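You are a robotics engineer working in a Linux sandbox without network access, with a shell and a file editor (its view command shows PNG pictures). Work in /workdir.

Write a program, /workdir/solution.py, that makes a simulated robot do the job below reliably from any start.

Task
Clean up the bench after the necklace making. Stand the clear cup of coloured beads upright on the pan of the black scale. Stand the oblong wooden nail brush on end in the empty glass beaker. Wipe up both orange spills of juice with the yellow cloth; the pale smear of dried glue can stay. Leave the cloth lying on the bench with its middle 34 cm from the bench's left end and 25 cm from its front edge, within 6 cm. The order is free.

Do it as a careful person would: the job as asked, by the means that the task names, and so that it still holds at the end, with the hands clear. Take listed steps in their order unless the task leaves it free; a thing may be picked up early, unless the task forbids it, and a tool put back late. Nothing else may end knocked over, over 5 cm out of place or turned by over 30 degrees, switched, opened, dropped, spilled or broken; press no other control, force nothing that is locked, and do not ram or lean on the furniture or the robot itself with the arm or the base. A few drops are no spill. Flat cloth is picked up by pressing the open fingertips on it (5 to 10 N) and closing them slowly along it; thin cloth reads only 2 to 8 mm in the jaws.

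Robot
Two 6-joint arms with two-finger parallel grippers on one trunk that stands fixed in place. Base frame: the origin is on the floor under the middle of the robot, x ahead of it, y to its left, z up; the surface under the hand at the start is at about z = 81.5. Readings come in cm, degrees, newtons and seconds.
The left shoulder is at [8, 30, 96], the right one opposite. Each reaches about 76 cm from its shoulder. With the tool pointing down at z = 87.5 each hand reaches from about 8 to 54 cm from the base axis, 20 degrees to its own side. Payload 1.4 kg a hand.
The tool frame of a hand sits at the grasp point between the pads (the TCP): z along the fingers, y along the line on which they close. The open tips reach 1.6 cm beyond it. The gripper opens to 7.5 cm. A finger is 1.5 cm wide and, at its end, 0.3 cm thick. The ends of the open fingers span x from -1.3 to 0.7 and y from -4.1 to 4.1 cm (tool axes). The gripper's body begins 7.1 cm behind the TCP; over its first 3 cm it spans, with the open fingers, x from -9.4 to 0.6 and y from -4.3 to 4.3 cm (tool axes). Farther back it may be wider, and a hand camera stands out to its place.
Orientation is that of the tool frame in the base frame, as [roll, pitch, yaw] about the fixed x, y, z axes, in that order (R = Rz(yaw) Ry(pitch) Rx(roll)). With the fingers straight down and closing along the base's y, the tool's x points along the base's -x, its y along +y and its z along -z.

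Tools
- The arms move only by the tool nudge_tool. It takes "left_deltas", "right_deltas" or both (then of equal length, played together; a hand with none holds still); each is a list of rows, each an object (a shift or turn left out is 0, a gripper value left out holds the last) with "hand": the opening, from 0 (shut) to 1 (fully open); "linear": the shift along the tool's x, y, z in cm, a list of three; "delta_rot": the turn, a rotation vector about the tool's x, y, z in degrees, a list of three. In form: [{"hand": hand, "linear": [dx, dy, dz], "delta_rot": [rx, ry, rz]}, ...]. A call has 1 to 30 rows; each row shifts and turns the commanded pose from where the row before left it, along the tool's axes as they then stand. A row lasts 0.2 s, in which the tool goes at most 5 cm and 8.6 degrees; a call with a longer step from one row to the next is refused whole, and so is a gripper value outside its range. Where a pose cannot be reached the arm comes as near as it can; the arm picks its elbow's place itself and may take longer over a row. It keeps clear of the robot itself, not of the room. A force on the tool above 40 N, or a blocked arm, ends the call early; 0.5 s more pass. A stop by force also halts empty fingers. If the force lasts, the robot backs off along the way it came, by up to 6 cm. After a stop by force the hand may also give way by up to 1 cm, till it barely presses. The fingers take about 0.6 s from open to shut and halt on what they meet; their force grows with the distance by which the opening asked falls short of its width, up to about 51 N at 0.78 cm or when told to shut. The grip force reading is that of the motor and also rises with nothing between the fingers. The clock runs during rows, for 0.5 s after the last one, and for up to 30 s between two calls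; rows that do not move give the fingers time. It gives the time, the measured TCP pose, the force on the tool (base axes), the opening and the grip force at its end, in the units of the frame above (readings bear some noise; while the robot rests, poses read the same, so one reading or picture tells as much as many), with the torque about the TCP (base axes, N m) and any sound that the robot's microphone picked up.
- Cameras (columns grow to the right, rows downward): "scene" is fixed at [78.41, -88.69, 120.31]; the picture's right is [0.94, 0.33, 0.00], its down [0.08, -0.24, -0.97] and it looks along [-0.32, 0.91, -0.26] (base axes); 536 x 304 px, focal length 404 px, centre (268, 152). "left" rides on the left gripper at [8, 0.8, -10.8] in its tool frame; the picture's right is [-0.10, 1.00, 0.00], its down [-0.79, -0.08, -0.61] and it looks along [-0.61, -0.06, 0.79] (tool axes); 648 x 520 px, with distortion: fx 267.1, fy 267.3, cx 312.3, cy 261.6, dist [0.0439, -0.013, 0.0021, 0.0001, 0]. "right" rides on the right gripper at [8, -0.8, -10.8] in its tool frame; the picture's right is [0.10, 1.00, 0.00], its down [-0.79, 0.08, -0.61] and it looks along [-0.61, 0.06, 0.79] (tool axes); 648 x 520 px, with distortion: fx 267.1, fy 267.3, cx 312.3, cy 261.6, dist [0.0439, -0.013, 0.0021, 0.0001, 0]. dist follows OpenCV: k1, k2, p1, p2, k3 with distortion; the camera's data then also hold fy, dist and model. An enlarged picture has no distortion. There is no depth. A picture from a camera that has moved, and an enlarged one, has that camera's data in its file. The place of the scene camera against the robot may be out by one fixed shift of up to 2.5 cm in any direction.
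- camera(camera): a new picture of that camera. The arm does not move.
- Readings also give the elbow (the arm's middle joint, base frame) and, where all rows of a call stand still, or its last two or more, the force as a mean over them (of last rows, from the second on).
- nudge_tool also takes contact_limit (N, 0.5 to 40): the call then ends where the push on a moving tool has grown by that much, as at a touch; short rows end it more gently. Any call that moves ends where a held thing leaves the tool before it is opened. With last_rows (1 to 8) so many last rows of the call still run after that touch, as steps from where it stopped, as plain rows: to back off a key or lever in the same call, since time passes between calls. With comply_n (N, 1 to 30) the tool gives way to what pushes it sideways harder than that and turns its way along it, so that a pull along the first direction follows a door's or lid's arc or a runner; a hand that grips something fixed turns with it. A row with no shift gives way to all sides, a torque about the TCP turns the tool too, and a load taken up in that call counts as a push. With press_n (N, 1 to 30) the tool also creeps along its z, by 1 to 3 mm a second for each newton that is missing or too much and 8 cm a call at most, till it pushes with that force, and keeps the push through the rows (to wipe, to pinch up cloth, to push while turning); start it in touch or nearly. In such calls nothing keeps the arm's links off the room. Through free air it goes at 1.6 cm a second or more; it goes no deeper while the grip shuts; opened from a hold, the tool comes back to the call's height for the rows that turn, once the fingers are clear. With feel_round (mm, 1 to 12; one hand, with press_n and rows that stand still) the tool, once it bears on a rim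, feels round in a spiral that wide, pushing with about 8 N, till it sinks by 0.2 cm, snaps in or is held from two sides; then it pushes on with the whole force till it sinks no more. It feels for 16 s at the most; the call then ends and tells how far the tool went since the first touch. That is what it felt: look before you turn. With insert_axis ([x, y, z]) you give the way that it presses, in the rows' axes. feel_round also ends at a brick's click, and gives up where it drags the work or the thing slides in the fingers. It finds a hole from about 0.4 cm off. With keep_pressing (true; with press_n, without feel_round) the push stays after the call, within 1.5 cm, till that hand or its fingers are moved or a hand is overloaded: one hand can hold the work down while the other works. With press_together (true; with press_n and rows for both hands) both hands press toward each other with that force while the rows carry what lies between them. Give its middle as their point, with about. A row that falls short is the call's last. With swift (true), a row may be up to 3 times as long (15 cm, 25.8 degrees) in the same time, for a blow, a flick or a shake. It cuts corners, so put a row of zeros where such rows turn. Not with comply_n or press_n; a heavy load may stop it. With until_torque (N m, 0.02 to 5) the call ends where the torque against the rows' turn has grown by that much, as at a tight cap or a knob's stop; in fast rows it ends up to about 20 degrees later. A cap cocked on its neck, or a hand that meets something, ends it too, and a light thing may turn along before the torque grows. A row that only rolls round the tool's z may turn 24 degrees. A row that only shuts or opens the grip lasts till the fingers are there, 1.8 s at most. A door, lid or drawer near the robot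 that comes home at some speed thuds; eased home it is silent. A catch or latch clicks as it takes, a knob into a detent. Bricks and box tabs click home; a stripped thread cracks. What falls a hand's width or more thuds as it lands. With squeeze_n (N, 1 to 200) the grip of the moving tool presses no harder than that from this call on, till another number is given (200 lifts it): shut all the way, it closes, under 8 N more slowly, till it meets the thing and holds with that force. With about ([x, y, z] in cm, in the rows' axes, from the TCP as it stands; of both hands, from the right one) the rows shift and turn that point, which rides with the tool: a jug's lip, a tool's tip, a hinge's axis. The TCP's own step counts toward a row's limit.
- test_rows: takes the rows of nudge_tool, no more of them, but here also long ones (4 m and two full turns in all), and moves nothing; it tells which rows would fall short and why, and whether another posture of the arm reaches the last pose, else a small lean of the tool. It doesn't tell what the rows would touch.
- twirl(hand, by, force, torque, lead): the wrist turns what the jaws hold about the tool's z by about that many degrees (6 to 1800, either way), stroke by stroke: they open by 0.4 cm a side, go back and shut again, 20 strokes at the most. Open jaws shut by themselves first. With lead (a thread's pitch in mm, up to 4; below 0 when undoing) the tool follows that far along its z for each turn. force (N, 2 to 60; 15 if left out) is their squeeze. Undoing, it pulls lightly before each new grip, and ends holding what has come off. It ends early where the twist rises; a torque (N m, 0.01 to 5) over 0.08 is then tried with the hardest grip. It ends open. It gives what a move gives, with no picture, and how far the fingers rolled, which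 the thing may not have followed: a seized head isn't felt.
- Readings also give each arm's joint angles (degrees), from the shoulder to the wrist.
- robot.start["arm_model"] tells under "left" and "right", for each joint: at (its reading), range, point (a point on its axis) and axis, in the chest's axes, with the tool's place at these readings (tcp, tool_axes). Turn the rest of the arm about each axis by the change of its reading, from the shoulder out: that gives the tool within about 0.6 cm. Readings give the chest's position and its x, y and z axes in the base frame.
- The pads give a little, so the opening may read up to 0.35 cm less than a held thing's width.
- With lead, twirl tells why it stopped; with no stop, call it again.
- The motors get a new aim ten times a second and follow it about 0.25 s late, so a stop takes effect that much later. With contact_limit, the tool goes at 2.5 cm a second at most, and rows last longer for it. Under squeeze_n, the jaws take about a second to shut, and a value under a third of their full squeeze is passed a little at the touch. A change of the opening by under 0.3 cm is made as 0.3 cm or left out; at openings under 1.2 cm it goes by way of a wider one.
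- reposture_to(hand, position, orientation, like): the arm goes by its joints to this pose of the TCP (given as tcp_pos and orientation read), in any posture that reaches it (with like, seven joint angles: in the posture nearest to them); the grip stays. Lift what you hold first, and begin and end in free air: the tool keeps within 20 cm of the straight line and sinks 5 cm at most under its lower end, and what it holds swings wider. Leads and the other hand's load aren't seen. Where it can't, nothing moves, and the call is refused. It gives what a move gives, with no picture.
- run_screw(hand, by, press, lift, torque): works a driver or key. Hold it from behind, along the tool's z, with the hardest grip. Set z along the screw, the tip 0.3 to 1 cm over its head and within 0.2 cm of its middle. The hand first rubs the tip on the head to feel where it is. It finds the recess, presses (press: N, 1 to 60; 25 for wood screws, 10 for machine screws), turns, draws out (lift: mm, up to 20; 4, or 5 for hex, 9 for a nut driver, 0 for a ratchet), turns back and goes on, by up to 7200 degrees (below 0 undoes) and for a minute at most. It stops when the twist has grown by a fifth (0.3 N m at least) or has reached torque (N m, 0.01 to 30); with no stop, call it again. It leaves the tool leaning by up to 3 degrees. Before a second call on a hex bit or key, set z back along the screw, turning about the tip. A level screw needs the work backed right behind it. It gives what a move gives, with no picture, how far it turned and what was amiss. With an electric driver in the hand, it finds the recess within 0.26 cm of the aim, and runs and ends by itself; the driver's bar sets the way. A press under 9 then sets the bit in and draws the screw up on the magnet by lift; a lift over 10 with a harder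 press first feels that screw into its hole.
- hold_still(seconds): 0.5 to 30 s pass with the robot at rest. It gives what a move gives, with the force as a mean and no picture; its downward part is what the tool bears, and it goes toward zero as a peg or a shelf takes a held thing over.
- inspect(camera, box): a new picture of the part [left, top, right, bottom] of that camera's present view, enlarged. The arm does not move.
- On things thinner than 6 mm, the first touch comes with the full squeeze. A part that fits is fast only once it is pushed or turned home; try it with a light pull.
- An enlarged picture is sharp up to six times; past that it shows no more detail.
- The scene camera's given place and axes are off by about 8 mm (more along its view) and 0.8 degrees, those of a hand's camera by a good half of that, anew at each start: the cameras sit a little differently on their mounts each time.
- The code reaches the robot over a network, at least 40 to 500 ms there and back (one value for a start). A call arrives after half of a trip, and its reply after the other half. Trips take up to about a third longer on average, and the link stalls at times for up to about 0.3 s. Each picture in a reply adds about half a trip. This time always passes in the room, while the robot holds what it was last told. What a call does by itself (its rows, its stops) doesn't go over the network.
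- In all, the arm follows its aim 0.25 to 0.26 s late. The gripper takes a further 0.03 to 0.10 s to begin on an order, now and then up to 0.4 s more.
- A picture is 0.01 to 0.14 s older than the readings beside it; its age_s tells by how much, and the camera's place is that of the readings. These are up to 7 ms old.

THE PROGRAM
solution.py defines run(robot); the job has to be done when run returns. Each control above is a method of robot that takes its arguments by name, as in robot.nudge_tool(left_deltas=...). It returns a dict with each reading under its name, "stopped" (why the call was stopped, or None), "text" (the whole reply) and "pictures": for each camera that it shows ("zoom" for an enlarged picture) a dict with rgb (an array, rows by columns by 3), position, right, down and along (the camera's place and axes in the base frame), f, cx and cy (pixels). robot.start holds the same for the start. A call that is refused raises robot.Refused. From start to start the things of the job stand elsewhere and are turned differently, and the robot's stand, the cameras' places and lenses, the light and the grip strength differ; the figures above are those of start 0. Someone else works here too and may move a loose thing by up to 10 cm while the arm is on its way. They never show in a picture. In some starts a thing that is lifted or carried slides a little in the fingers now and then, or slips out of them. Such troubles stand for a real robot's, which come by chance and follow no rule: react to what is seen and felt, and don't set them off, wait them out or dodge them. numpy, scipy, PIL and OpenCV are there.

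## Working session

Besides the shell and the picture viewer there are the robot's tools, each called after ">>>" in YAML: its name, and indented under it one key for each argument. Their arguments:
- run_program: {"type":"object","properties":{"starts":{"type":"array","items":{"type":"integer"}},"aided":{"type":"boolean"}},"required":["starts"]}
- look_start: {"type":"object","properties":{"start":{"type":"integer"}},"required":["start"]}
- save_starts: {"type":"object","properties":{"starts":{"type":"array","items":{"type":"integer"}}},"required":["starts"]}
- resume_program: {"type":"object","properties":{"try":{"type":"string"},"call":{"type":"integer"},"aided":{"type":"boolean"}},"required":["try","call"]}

Start 0 reads:
time: 0.0
left_tcp_pos: [39.74, 29.77, 88.55]
left_orientation: [-179.6, 0.2, 179.5]
left_wrist_force: [-0.5, 0.0, 0.0]
left_torque: [-0.03, -0.07, 0.0]
left_gripper_width: 7.49
left_grasp_force: 0.0
left_joint angles: [0.2, 26.7, 0.0, 93.2, 60.0, 89.6, -0.3]
left_elbow: [19.84, 29.91, 119.61]
right_tcp_pos: [32.27, -54.1, 88.63]
right_orientation: [-179.2, 0.1, 179.7]
right_wrist_force: [-0.1, 0.6, 0.1]
right_torque: [-0.01, 0.03, -0.04]
right_gripper_width: 7.49
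right_grasp_force: 0.1
right_joint angles: [-37.9, 28.1, 0.0, 90.8, 60.5, 90.6, -37.7]
right_elbow: [17.4, -38.91, 119.28]
chest position: [-0.0, -0.01, 95.99]
chest axes: [[1.0, 0.0, 0.0], [0.0, 1.0, 0.0], [0.0, 0.0, 1.0]]
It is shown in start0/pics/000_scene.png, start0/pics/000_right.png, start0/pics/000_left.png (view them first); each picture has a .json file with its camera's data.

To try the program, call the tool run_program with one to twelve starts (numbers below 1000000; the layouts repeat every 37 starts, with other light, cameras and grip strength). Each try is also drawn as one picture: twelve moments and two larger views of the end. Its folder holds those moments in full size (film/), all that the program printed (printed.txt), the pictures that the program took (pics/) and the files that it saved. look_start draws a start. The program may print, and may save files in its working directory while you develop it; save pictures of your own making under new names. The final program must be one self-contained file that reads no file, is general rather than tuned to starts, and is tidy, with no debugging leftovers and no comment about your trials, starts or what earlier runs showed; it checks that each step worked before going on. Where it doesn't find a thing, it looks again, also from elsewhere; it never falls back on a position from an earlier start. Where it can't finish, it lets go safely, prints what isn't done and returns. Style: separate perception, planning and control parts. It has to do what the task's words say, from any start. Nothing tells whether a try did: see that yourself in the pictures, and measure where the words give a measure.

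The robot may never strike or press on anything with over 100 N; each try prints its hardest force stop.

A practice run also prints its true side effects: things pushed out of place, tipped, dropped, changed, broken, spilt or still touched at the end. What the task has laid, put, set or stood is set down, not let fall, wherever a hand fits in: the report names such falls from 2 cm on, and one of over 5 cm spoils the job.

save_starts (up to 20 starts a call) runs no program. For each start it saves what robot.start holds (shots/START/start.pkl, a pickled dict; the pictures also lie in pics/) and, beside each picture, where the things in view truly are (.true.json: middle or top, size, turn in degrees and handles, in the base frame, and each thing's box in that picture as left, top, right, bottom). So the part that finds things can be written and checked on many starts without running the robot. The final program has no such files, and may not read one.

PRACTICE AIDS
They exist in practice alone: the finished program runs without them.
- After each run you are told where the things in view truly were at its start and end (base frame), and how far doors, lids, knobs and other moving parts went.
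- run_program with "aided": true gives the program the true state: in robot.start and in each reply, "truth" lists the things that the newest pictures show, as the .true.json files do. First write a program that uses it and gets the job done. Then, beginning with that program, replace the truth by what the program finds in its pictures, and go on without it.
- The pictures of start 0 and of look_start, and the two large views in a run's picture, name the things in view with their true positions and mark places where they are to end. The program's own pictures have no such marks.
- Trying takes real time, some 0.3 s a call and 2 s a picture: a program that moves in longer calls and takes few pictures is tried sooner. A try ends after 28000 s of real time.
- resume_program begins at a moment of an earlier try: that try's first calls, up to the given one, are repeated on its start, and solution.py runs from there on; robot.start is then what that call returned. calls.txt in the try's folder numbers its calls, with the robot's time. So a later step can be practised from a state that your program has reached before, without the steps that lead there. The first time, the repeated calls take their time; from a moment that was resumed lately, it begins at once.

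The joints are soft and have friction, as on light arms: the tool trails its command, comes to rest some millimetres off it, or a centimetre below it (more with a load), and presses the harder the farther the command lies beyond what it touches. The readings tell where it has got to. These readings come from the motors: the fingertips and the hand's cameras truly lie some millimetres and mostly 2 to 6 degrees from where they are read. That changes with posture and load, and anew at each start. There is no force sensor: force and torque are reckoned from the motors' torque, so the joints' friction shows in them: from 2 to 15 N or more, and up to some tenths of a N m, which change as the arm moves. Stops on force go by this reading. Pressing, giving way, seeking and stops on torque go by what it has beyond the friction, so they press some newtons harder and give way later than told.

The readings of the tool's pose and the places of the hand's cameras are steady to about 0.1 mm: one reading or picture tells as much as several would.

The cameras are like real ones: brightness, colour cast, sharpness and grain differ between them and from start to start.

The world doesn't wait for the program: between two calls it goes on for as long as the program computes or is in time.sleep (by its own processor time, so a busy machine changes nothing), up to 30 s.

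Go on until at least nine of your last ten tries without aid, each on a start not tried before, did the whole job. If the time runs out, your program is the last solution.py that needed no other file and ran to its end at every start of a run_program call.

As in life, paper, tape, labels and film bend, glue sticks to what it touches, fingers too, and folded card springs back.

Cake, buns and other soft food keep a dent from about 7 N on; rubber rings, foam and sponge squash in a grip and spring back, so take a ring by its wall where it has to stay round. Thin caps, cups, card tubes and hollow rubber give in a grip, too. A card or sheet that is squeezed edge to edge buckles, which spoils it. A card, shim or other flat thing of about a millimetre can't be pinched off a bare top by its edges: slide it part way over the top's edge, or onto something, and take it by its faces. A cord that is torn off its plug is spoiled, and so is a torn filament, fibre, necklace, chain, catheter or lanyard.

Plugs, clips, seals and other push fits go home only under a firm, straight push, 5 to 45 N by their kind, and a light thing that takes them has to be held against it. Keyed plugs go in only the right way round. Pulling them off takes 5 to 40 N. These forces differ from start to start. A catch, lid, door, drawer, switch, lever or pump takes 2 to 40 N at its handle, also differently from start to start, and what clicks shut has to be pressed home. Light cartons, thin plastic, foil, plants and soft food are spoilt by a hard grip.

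```bash
cd /workdir; ls -laR . | head -50; cat start0/pics/*.json; nproc; free -g; python3 -c "import cv2, scipy, numpy; print(cv2.__version__, scipy.__version__, numpy.__version__)"; pip list 2>/dev/null
```

```text
.:
total 16
drwxr-xr-x  4 agent agent 4096 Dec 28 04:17 .
drwxr-xr-x 22 root  root  4096 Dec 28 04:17 ..
drwxr-xr-x  2 agent agent 4096 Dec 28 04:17 pics
drwxr-xr-x  3 agent agent 4096 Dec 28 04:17 start0

./pics:
total 8
drwxr-xr-x 2 agent agent 4096 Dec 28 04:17 .
drwxr-xr-x 4 agent agent 4096 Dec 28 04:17 ..

./start0:
total 12
drwxr-xr-x 3 agent agent 4096 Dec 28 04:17 .
drwxr-xr-x 4 agent agent 4096 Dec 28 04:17 ..
drwxr-xr-x 2 agent agent 4096 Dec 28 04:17 pics

./start0/pics:
total 1120
drwxr-xr-x 2 agent agent   4096 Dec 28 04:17 .
drwxr-xr-x 3 agent agent   4096 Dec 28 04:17 ..
-rw-r--r-- 1 agent agent    272 Jan  1  1970 000_left.json
-rw-r--r-- 1 agent agent 456265 Jan  1  1970 000_left.png
-rw-r--r-- 1 agent agent    273 Jan  1  1970 000_right.json
-rw-r--r-- 1 agent agent 389168 Jan  1  1970 000_right.png
-rw-r--r-- 1 agent agent    193 Jan  1  1970 000_scene.json
-rw-r--r-- 1 agent agent 270835 Jan  1  1970 000_scene.png
{"position": [31.73, 30.68, 99.25], "right": [0.1067, 0.9942, -0.007], "down": [0.7853, -0.0799, 0.6138], "along": [0.6098, -0.071, -0.7894], "f": 267.1, "cx": 312.3, "cy": 261.6, "fy": 267.3, "dist": [0.0439, -0.013, 0.0021, 0.0001, 0], "model": "radial", "age_s": 0.082}{"position": [24.29, -54.62, 99.46], "right": [-0.0926, 0.9956, -0.0139], "down": [0.7874, 0.0817, 0.611], "along": [0.6095, 0.0455, -0.7915], "f": 267.1, "cx": 312.3, "cy": 261.6, "fy": 267.3, "dist": [0.0439, -0.013, 0.0021, 0.0001, 0], "model": "radial", "age_s": 0.083}{"position": [78.41, -88.69, 120.31], "right": [0.945, 0.327, 0.0], "down": [0.0838, -0.2421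, -0.9666], "along": [-0.316, 0.9135, -0.2562], "f": 404.5, "cx": 268.0, "cy": 152.0, "age_s": 0.078}2
               total        used        free      shared  buff/cache   available
Mem:               3           0           3           0           0           3
Swap:              0           0           0
4.12.0 1.16.1 2.3.5
```

View /workdir/start0/pics/000_scene.png

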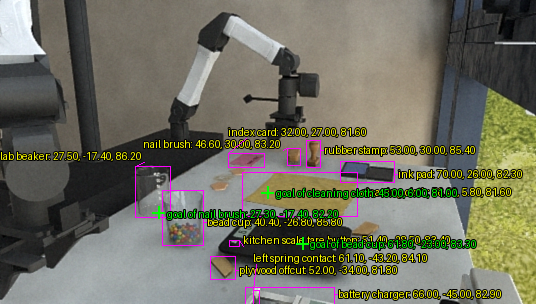

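View /workdir/start0/pics/000_right.png

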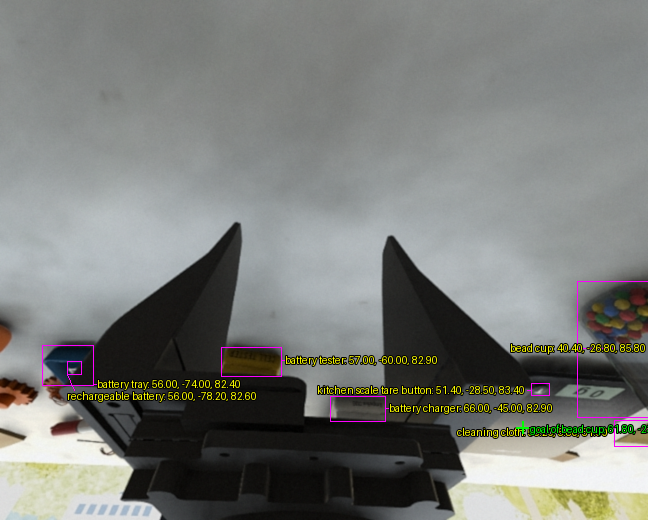

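View /workdir/start0/pics/000_left.png

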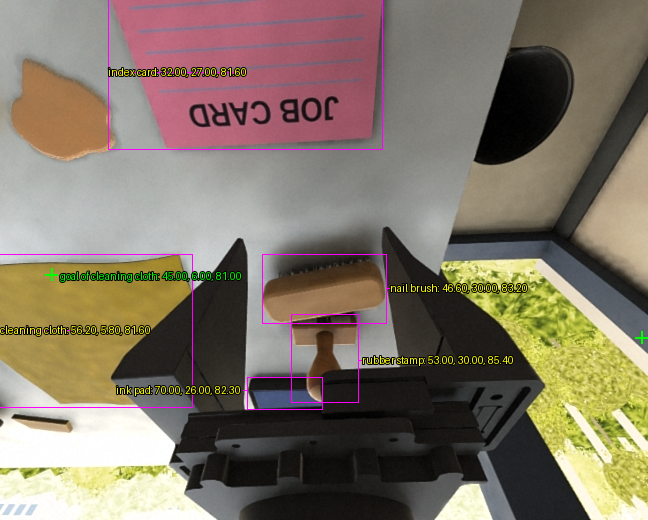

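>>> save_starts:
  starts: [0,1,2,3,4,5,6,7,8,9,10,11,12,13,14,15,16,17,18,19]

```text
shots/0: start.pkl, pics/000_scene.true.json, pics/000_right.true.json, pics/000_left.true.json
shots/1: start.pkl, pics/000_scene.true.json, pics/000_right.true.json, pics/000_left.true.json
shots/2: start.pkl, pics/000_scene.true.json, pics/000_right.true.json, pics/000_left.true.json
shots/3: start.pkl, pics/000_scene.true.json, pics/000_right.true.json, pics/000_left.true.json
shots/4: start.pkl, pics/000_scene.true.json, pics/000_right.true.json, pics/000_left.true.json
shots/5: start.pkl, pics/000_scene.true.json, pics/000_right.true.json, pics/000_left.true.json
shots/6: start.pkl, pics/000_scene.true.json, pics/000_right.true.json, pics/000_left.true.json
shots/7: start.pkl, pics/000_scene.true.json, pics/000_right.true.json, pics/000_left.true.json
shots/8: start.pkl, pics/000_scene.true.json, pics/000_right.true.json, pics/000_left.true.json
shots/9: start.pkl, pics/000_scene.true.json, pics/000_right.true.json, pics/000_left.true.json
shots/10: start.pkl, pics/000_scene.true.json, pics/000_right.true.json, pics/000_left.true.json
shots/11: start.pkl, pics/000_scene.true.json, pics/000_right.true.json, pics/000_left.true.json
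shots/12: start.pkl, pics/000_scene.true.json, pics/000_right.true.json, pics/000_left.true.json
shots/13: start.pkl, pics/000_scene.true.json, pics/000_right.true.json, pics/000_left.true.json
shots/14: start.pkl, pics/000_scene.true.json, pics/000_right.true.json, pics/000_left.true.json
shots/15: start.pkl, pics/000_scene.true.json, pics/000_right.true.json, pics/000_left.true.json
shots/16: start.pkl, pics/000_scene.true.json, pics/000_right.true.json, pics/000_left.true.json
shots/17: start.pkl, pics/000_scene.true.json, pics/000_right.true.json, pics/000_left.true.json
shots/18: start.pkl, pics/000_scene.true.json, pics/000_right.true.json, pics/000_left.true.json
shots/19: start.pkl, pics/000_scene.true.json, pics/000_right.true.json, pics/000_left.true.json
```

```bash
cd /workdir; ls shots/0/pics; cat shots/0/pics/*.true.json; python3 -c "
import pickle
s=pickle.load(open('shots/0/start.pkl','rb'))
for k,v in s.items():
    if k=='pictures':
        for c,p in v.items(): print(c,{a:(b.shape if a=='rgb' else b) for a,b in p.items()})
    else: print(k,repr(v))
"
```

```text
000_left.json
000_left.png
000_left.true.json
000_right.json
000_right.png
000_right.true.json
000_scene.json
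000_scene.png
000_scene.true.json
{"time_s": 0.0, "things": [{"name": "bead cup", "centre": [40.4, -26.8, 85.8], "size": [7.6, 7.4, 8.5], "yaw": -80.0, "tilt": 0, "foot_top_z": [81.5, 90.0]}, {"name": "kitchen scale pan", "top": [61.8, -23.0, 83.3], "size": [14.6, 14.0], "yaw": -90.0}, {"name": "nail brush", "centre": [46.6, 30.0, 83.2], "size": [9.5, 3.6, 3.4], "yaw": -78.0, "tilt": 0, "foot_top_z": [81.5, 84.9], "box": [262, 254, 386, 323]}, {"name": "lab beaker", "centre": [27.5, -17.4, 86.2], "size": [7.5, 7.1, 9.5], "yaw": -173.0, "tilt": 0, "foot_top_z": [81.5, 91.0]}, {"name": "cleaning cloth", "centre": [56.2, 5.8, 81.6], "corners": [[67.7, -6.2, 81.6], [68.1, 17.7, 81.6], [43.9, 18.4, 81.6], [43.5, -5.5, 81.7]], "top_z": 81.8, "own_corners": [[43.9, 18.4, 81.6], [43.5, -5.5, 81.7], [67.7, -6.2, 81.6], [68.1, 17.7, 81.6]], "lies_open": 1.0, "box": [-28, 254, 192, 407]}, {"name": "long workbench", "top": [56.0, -45.0, 81.5], "size": [164.0, 68.0], "yaw": -90.0}, {"name": "index card", "centre": [32.0, 27.0, 81.6], "size": [12.7, 7.6, 0.2], "yaw": -90.0, "tilt": 0, "foot_top_z": [81.5, 81.7], "box": [108, -9, 382, 149]}, {"name": "rubber stamp", "centre": [53.0, 30.0, 85.4], "size": [6.2, 3.2, 7.8], "yaw": -90.0, "tilt": 0, "foot_top_z": [81.5, 89.3], "handles": [[53.0, 30.0, 87.6]], "box": [291, 314, 358, 402]}, {"name": "battery tester", "centre": [57.0, -60.0, 82.9], "size": [6.2, 12.5, 2.8], "yaw": -98.0, "tilt": 0, "foot_top_z": [81.5, 84.3]}, {"name": "plywood offcut", "centre": [52.0, -34.0, 81.8], "size": [6.0, 2.5, 0.6], "yaw": -40.0, "tilt": 0, "foot_top_z": [81.5, 82.1]}, {"name": "ink pad", "centre": [70.0, 26.0, 82.3], "size": [11.0, 14.4, 1.6], "yaw": -90.0, "tilt": 0, "foot_top_z": [81.5, 83.1], "box": [247, 377, 322, 409]}, {"name": "left spring contact",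 "centre": [61.1, -43.2, 84.1], "moves": "slides", "axis": [-1.0, 0.0, 0.0], "now": -0.0, "shut_open": [0.0, 0.4]}, {"name": "battery tray", "centre": [56.0, -74.0, 82.4], "size": [13.0, 8.5, 1.8], "yaw": -90.0, "tilt": 0, "foot_top_z": [81.5, 83.3]}, {"name": "kitchen scale tare button", "centre": [51.4, -28.5, 83.4], "handles": [[51.4, -28.5, 83.6]], "moves": "slides", "axis": [0.0, 0.0, -1.0], "now": -0.0, "shut_open": [0.0, 0.2]}, {"name": "rechargeable battery", "centre": [56.0, -78.2, 82.6], "size": [5.0, 1.4, 1.4], "yaw": 0.0, "tilt": 15, "foot_top_z": [81.7, 83.5]}, {"name": "battery charger", "centre": [66.0, -45.0, 82.9], "size": [8.5, 12.5, 2.8], "yaw": -90.0, "tilt": 0, "foot_top_z": [81.5, 84.3]}]}{"time_s": 0.0, "things": [{"name": "bead cup", "centre": [40.4, -26.8, 85.8], "size": [7.6, 7.4, 8.5], "yaw": -80.0, "tilt": 0, "foot_top_z": [81.5, 90.0], "box": [577, 281, 653, 417]}, {"name": "kitchen scale pan", "top": [61.8, -23.0, 83.3], "size": [14.6, 14.0], "yaw": -90.0}, {"name": "nail brush", "centre": [46.6, 30.0, 83.2], "size": [9.5, 3.6, 3.4], "yaw": -78.0, "tilt": 0, "foot_top_z": [81.5, 84.9]}, {"name": "lab beaker", "centre": [27.5, -17.4, 86.2], "size": [7.5, 7.1, 9.5], "yaw": -173.0, "tilt": 0, "foot_top_z": [81.5, 91.0]}, {"name": "cleaning cloth", "centre": [56.2, 5.8, 81.6], "corners": [[67.7, -6.2, 81.6], [68.1, 17.7, 81.6], [43.9, 18.4, 81.6], [43.5, -5.5, 81.7]], "top_z": 81.8, "own_corners": [[43.9, 18.4, 81.6], [43.5, -5.5, 81.7], [67.7, -6.2, 81.6], [68.1, 17.7, 81.6]], "lies_open": 1.0, "box": [614, 420, 653, 446]}, {"name": "long workbench", "top": [56.0, -45.0, 81.5], "size": [164.0, 68.0], "yaw": -90.0}, {"name": "index card", "centre": [32.0, 27.0, 81.6], "size": [12.7, 7.6, 0.2], "yaw": -90.0, "tilt": 0, "foot_top_z": [81.5, 81.7]},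 {"name": "rubber stamp", "centre": [53.0, 30.0, 85.4], "size": [6.2, 3.2, 7.8], "yaw": -90.0, "tilt": 0, "foot_top_z": [81.5, 89.3], "handles": [[53.0, 30.0, 87.6]]}, {"name": "battery tester", "centre": [57.0, -60.0, 82.9], "size": [6.2, 12.5, 2.8], "yaw": -98.0, "tilt": 0, "foot_top_z": [81.5, 84.3], "box": [221, 347, 281, 376]}, {"name": "plywood offcut", "centre": [52.0, -34.0, 81.8], "size": [6.0, 2.5, 0.6], "yaw": -40.0, "tilt": 0, "foot_top_z": [81.5, 82.1]}, {"name": "ink pad", "centre": [70.0, 26.0, 82.3], "size": [11.0, 14.4, 1.6], "yaw": -90.0, "tilt": 0, "foot_top_z": [81.5, 83.1]}, {"name": "left spring contact", "centre": [61.1, -43.2, 84.1], "moves": "slides", "axis": [-1.0, 0.0, 0.0], "now": -0.0, "shut_open": [0.0, 0.4]}, {"name": "battery tray", "centre": [56.0, -74.0, 82.4], "size": [13.0, 8.5, 1.8], "yaw": -90.0, "tilt": 0, "foot_top_z": [81.5, 83.3], "box": [42, 345, 93, 385]}, {"name": "kitchen scale tare button", "centre": [51.4, -28.5, 83.4], "handles": [[51.4, -28.5, 83.6]], "moves": "slides", "axis": [0.0, 0.0, -1.0], "now": -0.0, "shut_open": [0.0, 0.2], "box": [531, 383, 549, 395]}, {"name": "rechargeable battery", "centre": [56.0, -78.2, 82.6], "size": [5.0, 1.4, 1.4], "yaw": 0.0, "tilt": 15, "foot_top_z": [81.7, 83.5], "box": [67, 361, 81, 374]}, {"name": "battery charger", "centre": [66.0, -45.0, 82.9], "size": [8.5, 12.5, 2.8], "yaw": -90.0, "tilt": 0, "foot_top_z": [81.5, 84.3], "box": [330, 396, 385, 421]}]}{"time_s": 0.0, "things": [{"name": "bead cup", "centre": [40.4, -26.8, 85.8], "size": [7.6, 7.4, 8.5], "yaw": -80.0, "tilt": 0, "foot_top_z": [81.5, 90.0], "box": [162, 190, 203, 245]}, {"name": "kitchen scale pan", "top": [61.8, -23.0, 83.3], "size": [14.6, 14.0], "yaw": -90.0}, {"name": "nail brush", "centre": [46.6, 30.0, 83.2],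 "size": [9.5, 3.6, 3.4], "yaw": -78.0, "tilt": 0, "foot_top_z": [81.5, 84.9], "box": [287, 148, 300, 165]}, {"name": "lab beaker", "centre": [27.5, -17.4, 86.2], "size": [7.5, 7.1, 9.5], "yaw": -173.0, "tilt": 0, "foot_top_z": [81.5, 91.0], "box": [135, 166, 170, 217]}, {"name": "cleaning cloth", "centre": [56.2, 5.8, 81.6], "corners": [[67.7, -6.2, 81.6], [68.1, 17.7, 81.6], [43.9, 18.4, 81.6], [43.5, -5.5, 81.7]], "top_z": 81.8, "own_corners": [[43.9, 18.4, 81.6], [43.5, -5.5, 81.7], [67.7, -6.2, 81.6], [68.1, 17.7, 81.6]], "lies_open": 1.0, "box": [242, 172, 357, 216]}, {"name": "long workbench", "top": [56.0, -45.0, 81.5], "size": [164.0, 68.0], "yaw": -90.0}, {"name": "index card", "centre": [32.0, 27.0, 81.6], "size": [12.7, 7.6, 0.2], "yaw": -90.0, "tilt": 0, "foot_top_z": [81.5, 81.7], "box": [228, 153, 264, 167]}, {"name": "rubber stamp", "centre": [53.0, 30.0, 85.4], "size": [6.2, 3.2, 7.8], "yaw": -90.0, "tilt": 0, "foot_top_z": [81.5, 89.3], "handles": [[53.0, 30.0, 87.6]], "box": [306, 140, 320, 167]}, {"name": "battery tester", "centre": [57.0, -60.0, 82.9], "size": [6.2, 12.5, 2.8], "yaw": -98.0, "tilt": 0, "foot_top_z": [81.5, 84.3]}, {"name": "plywood offcut", "centre": [52.0, -34.0, 81.8], "size": [6.0, 2.5, 0.6], "yaw": -40.0, "tilt": 0, "foot_top_z": [81.5, 82.1], "box": [210, 256, 235, 279]}, {"name": "ink pad", "centre": [70.0, 26.0, 82.3], "size": [11.0, 14.4, 1.6], "yaw": -90.0, "tilt": 0, "foot_top_z": [81.5, 83.1], "box": [340, 161, 394, 182]}, {"name": "left spring contact", "centre": [61.1, -43.2, 84.1], "moves": "slides", "axis": [-1.0, 0.0, 0.0], "now": -0.0, "shut_open": [0.0, 0.4], "box": [253, 290, 259, 304]}, {"name": "battery tray", "centre": [56.0, -74.0, 82.4], "size": [13.0, 8.5, 1.8], "yaw": -90.0, "tilt": 0, "foot_top_z": [81.5, 83.3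]}, {"name": "kitchen scale tare button", "centre": [51.4, -28.5, 83.4], "handles": [[51.4, -28.5, 83.6]], "moves": "slides", "axis": [0.0, 0.0, -1.0], "now": -0.0, "shut_open": [0.0, 0.2], "box": [229, 240, 239, 246]}, {"name": "rechargeable battery", "centre": [56.0, -78.2, 82.6], "size": [5.0, 1.4, 1.4], "yaw": 0.0, "tilt": 15, "foot_top_z": [81.7, 83.5]}, {"name": "battery charger", "centre": [66.0, -45.0, 82.9], "size": [8.5, 12.5, 2.8], "yaw": -90.0, "tilt": 0, "foot_top_z": [81.5, 84.3], "box": [245, 287, 334, 304]}]}stopped None
text 'time: 0.0\nleft_tcp_pos: [39.74, 29.77, 88.55]\nleft_orientation: [-179.6, 0.2, 179.5]\nleft_wrist_force: [-0.5, 0.0, 0.0]\nleft_torque: [-0.03, -0.07, 0.0]\nleft_gripper_width: 7.49\nleft_grasp_force: 0.0\nleft_joint angles: [0.2, 26.7, 0.0, 93.2, 60.0, 89.6, -0.3]\nleft_elbow: [19.84, 29.91, 119.61]\nright_tcp_pos: [32.27, -54.1, 88.63]\nright_orientation: [-179.2, 0.1, 179.7]\nright_wrist_force: [-0.1, 0.6, 0.1]\nright_torque: [-0.01, 0.03, -0.04]\nright_gripper_width: 7.49\nright_grasp_force: 0.1\nright_joint angles: [-37.9, 28.1, 0.0, 90.8, 60.5, 90.6, -37.7]\nright_elbow: [17.4, -38.91, 119.28]\nchest position: [-0.0, -0.01, 95.99]\nchest axes: [[1.0, 0.0, 0.0], [0.0, 1.0, 0.0], [0.0, 0.0, 1.0]]'
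time 0.0
left_tcp_pos [39.74, 29.77, 88.55]
left_orientation [-179.6, 0.2, 179.5]
left_wrist_force [-0.5, 0.0, 0.0]
left_torque [-0.03, -0.07, 0.0]
left_gripper_width 7.49
left_grasp_force 0.0
left_joint angles [0.2, 26.7, 0.0, 93.2, 60.0, 89.6, -0.3]
left_elbow [19.84, 29.91, 119.61]
right_tcp_pos [32.27, -54.1, 88.63]
right_orientation [-179.2, 0.1, 179.7]
right_wrist_force [-0.1, 0.6, 0.1]
right_torque [-0.01, 0.03, -0.04]
right_gripper_width 7.49
right_grasp_force 0.1
right_joint angles [-37.9, 28.1, 0.0, 90.8, 60.5, 90.6, -37.7]
right_elbow [17.4, -38.91, 119.28]
chest position [-0.0, -0.01, 95.99]
chest axes [[1.0, 0.0, 0.0], [0.0, 1.0, 0.0], [0.0, 0.0, 1.0]]
scene {'position': array([ 78.41, -88.69, 120.31]), 'right': array([0.945, 0.327, 0.   ]), 'down': array([ 0.0838, -0.2421, -0.9666]), 'along': array([-0.316 ,  0.9135, -0.2562]), 'f': 404.5, 'cx': 268.0, 'cy': 152.0, 'age_s': 0.078, 'rgb': (304, 536, 3)}
right {'position': array([ 24.29, -54.62,  99.46]), 'right': array([-0.0926,  0.9956, -0.0139]), 'down': array([0.7874, 0.0817, 0.611 ]), 'along': array([ 0.6095,  0.0455, -0.7915]), 'f': 267.1, 'cx': 312.3, 'cy': 261.6, 'fy': 267.3, 'dist': array([ 0.0439, -0.013 ,  0.0021,  0.0001,  0.    ]), 'model': 'radial', 'age_s': 0.083, 'rgb': (520, 648, 3)}
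left {'position': array([31.73, 30.68, 99.25]), 'right': array([ 0.1067,  0.9942, -0.007 ]), 'down': array([ 0.7853, -0.0799,  0.6138]), 'along': array([ 0.6098, -0.071 , -0.7894]), 'f': 267.1, 'cx': 312.3, 'cy': 261.6, 'fy': 267.3, 'dist': array([ 0.0439, -0.013 ,  0.0021,  0.0001,  0.    ]), 'model': 'radial', 'age_s': 0.082, 'rgb': (520, 648, 3)}
arm_model {'left': {'at': [0.24, 26.65, 0.0, 93.24, 59.96, 89.58, -0.27], 'range': [[-148.0, 173.0], [-88.0, 118.0], [0.0, 0.0], [2.0, 175.0], [-88.0, 88.0], [2.0, 178.0], [-118.0, 118.0]], 'point': [[6.0, 30.0, -4.09], [8.0, 29.99, 0.0], [8.0, 29.99, 0.0], [19.84, 29.94, 23.6], [44.07, 29.84, 16.59], [48.04, 29.83, 9.2], [44.1, 29.82, 5.66]], 'axis': [[0.0, 0.0, -1.0], [0.0041, 1.0, 0.0], [0.0, 0.0, 0.0], [0.0041, 1.0, 0.0], [0.0041, 1.0, 0.0], [1.0, -0.0041, 0.0026], [-0.0026, 0.0073, 1.0]], 'slides': [False, False, False, False, False, False, False], 'tcp': [39.73, 29.76, -7.45], 'tool_axes': [[-1.0, 0.0088, -0.0026], [0.0088, 0.9999, -0.0072], [0.0026, -0.0073, -1.0]]}, 'right': {'at': [-37.92, 28.09, 0.0, 90.85, 60.51, 90.6, -37.66], 'range': [[-148.0, 173.0], [-88.0, 118.0], [0.0, 0.0], [2.0, 175.0], [-88.0, 88.0], [2.0, 178.0], [-118.0, 118.0]], 'point': [[6.0, -30.0, -4.09], [7.58, -31.23, 0.0], [7.58, -31.23, 0.0], [17.39, -38.87, 23.29], [36.59, -53.83, 16.68], [39.76, -56.3, 9.32], [36.65, -53.93, 5.75]], 'axis': [[0.0, 0.0, 1.0], [0.6146, 0.7888, 0.0], [0.0, 0.0, 0.0], [0.6146, 0.7888, 0.0], [0.6146, 0.7888, 0.0], [-0.7888, 0.6146, -0.0095], [0.0011, -0.0141, -0.9999]], 'slides': [False, False, False, False, False, False, False], 'tcp': [32.26, -54.09, -7.35], 'tool_axes': [[-1.0, 0.0046, -0.0012], [0.0046, 0.9999, -0.0141], [0.0011, -0.0141, -0.9999]]}}
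```

>>> save_starts:
  starts: [20,21,22,23,24,25,26,27,28,29,30,31,32,33,34,35,36]

```text
shots/20: start.pkl, pics/000_scene.true.json, pics/000_right.true.json, pics/000_left.true.json
shots/21: start.pkl, pics/000_scene.true.json, pics/000_right.true.json, pics/000_left.true.json
shots/22: start.pkl, pics/000_scene.true.json, pics/000_right.true.json, pics/000_left.true.json
shots/23: start.pkl, pics/000_scene.true.json, pics/000_right.true.json, pics/000_left.true.json
shots/24: start.pkl, pics/000_scene.true.json, pics/000_right.true.json, pics/000_left.true.json
shots/25: start.pkl, pics/000_scene.true.json, pics/000_right.true.json, pics/000_left.true.json
shots/26: start.pkl, pics/000_scene.true.json, pics/000_right.true.json, pics/000_left.true.json
shots/27: start.pkl, pics/000_scene.true.json, pics/000_right.true.json, pics/000_left.true.json
shots/28: start.pkl, pics/000_scene.true.json, pics/000_right.true.json, pics/000_left.true.json
shots/29: start.pkl, pics/000_scene.true.json, pics/000_right.true.json, pics/000_left.true.json
shots/30: start.pkl, pics/000_scene.true.json, pics/000_right.true.json, pics/000_left.true.json
shots/31: start.pkl, pics/000_scene.true.json, pics/000_right.true.json, pics/000_left.true.json
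shots/32: start.pkl, pics/000_scene.true.json, pics/000_right.true.json, pics/000_left.true.json
shots/33: start.pkl, pics/000_scene.true.json, pics/000_right.true.json, pics/000_left.true.json
shots/34: start.pkl, pics/000_scene.true.json, pics/000_right.true.json, pics/000_left.true.json
shots/35: start.pkl, pics/000_scene.true.json, pics/000_right.true.json, pics/000_left.true.json
shots/36: start.pkl, pics/000_scene.true.json, pics/000_right.true.json, pics/000_left.true.json
```

```bash
cd /workdir; mkdir -p dev view; cat > dev/mont.py <<'E'
import sys, cv2, numpy as np
def mont(files, out, cols=2, scale=1.0, labels=None):
    ims=[cv2.imread(f) if isinstance(f,str) else f for f in files]
    ims=[cv2.resize(i,None,fx=scale,fy=scale,interpolation=cv2.INTER_CUBIC if scale>1 else cv2.INTER_AREA) for i in ims]
    h=max(i.shape[0] for i in ims); w=max(i.shape[1] for i in ims)
    rows=(len(ims)+cols-1)//cols
    M=np.zeros((rows*h,cols*w,3),np.uint8)
    for k,i in enumerate(ims):
        i=i.copy()
        if labels: cv2.putText(i,str(labels[k]),(4,16),0,0.55,(0,255,255),2)
        M[k//cols*h:k//cols*h+i.shape[0],k%cols*w:k%cols*w+i.shape[1]]=i
    cv2.imwrite(out,M)
E
cd dev; python3 -c "
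from mont import *
for a in range(0,12,12):
    r=range(a,a+12)
    mont([f'../shots/{i}/pics/000_scene.png' for i in r],f'../view/sc{a}.png',3,1.0,list(r))
"
```

```text
(no output)
```

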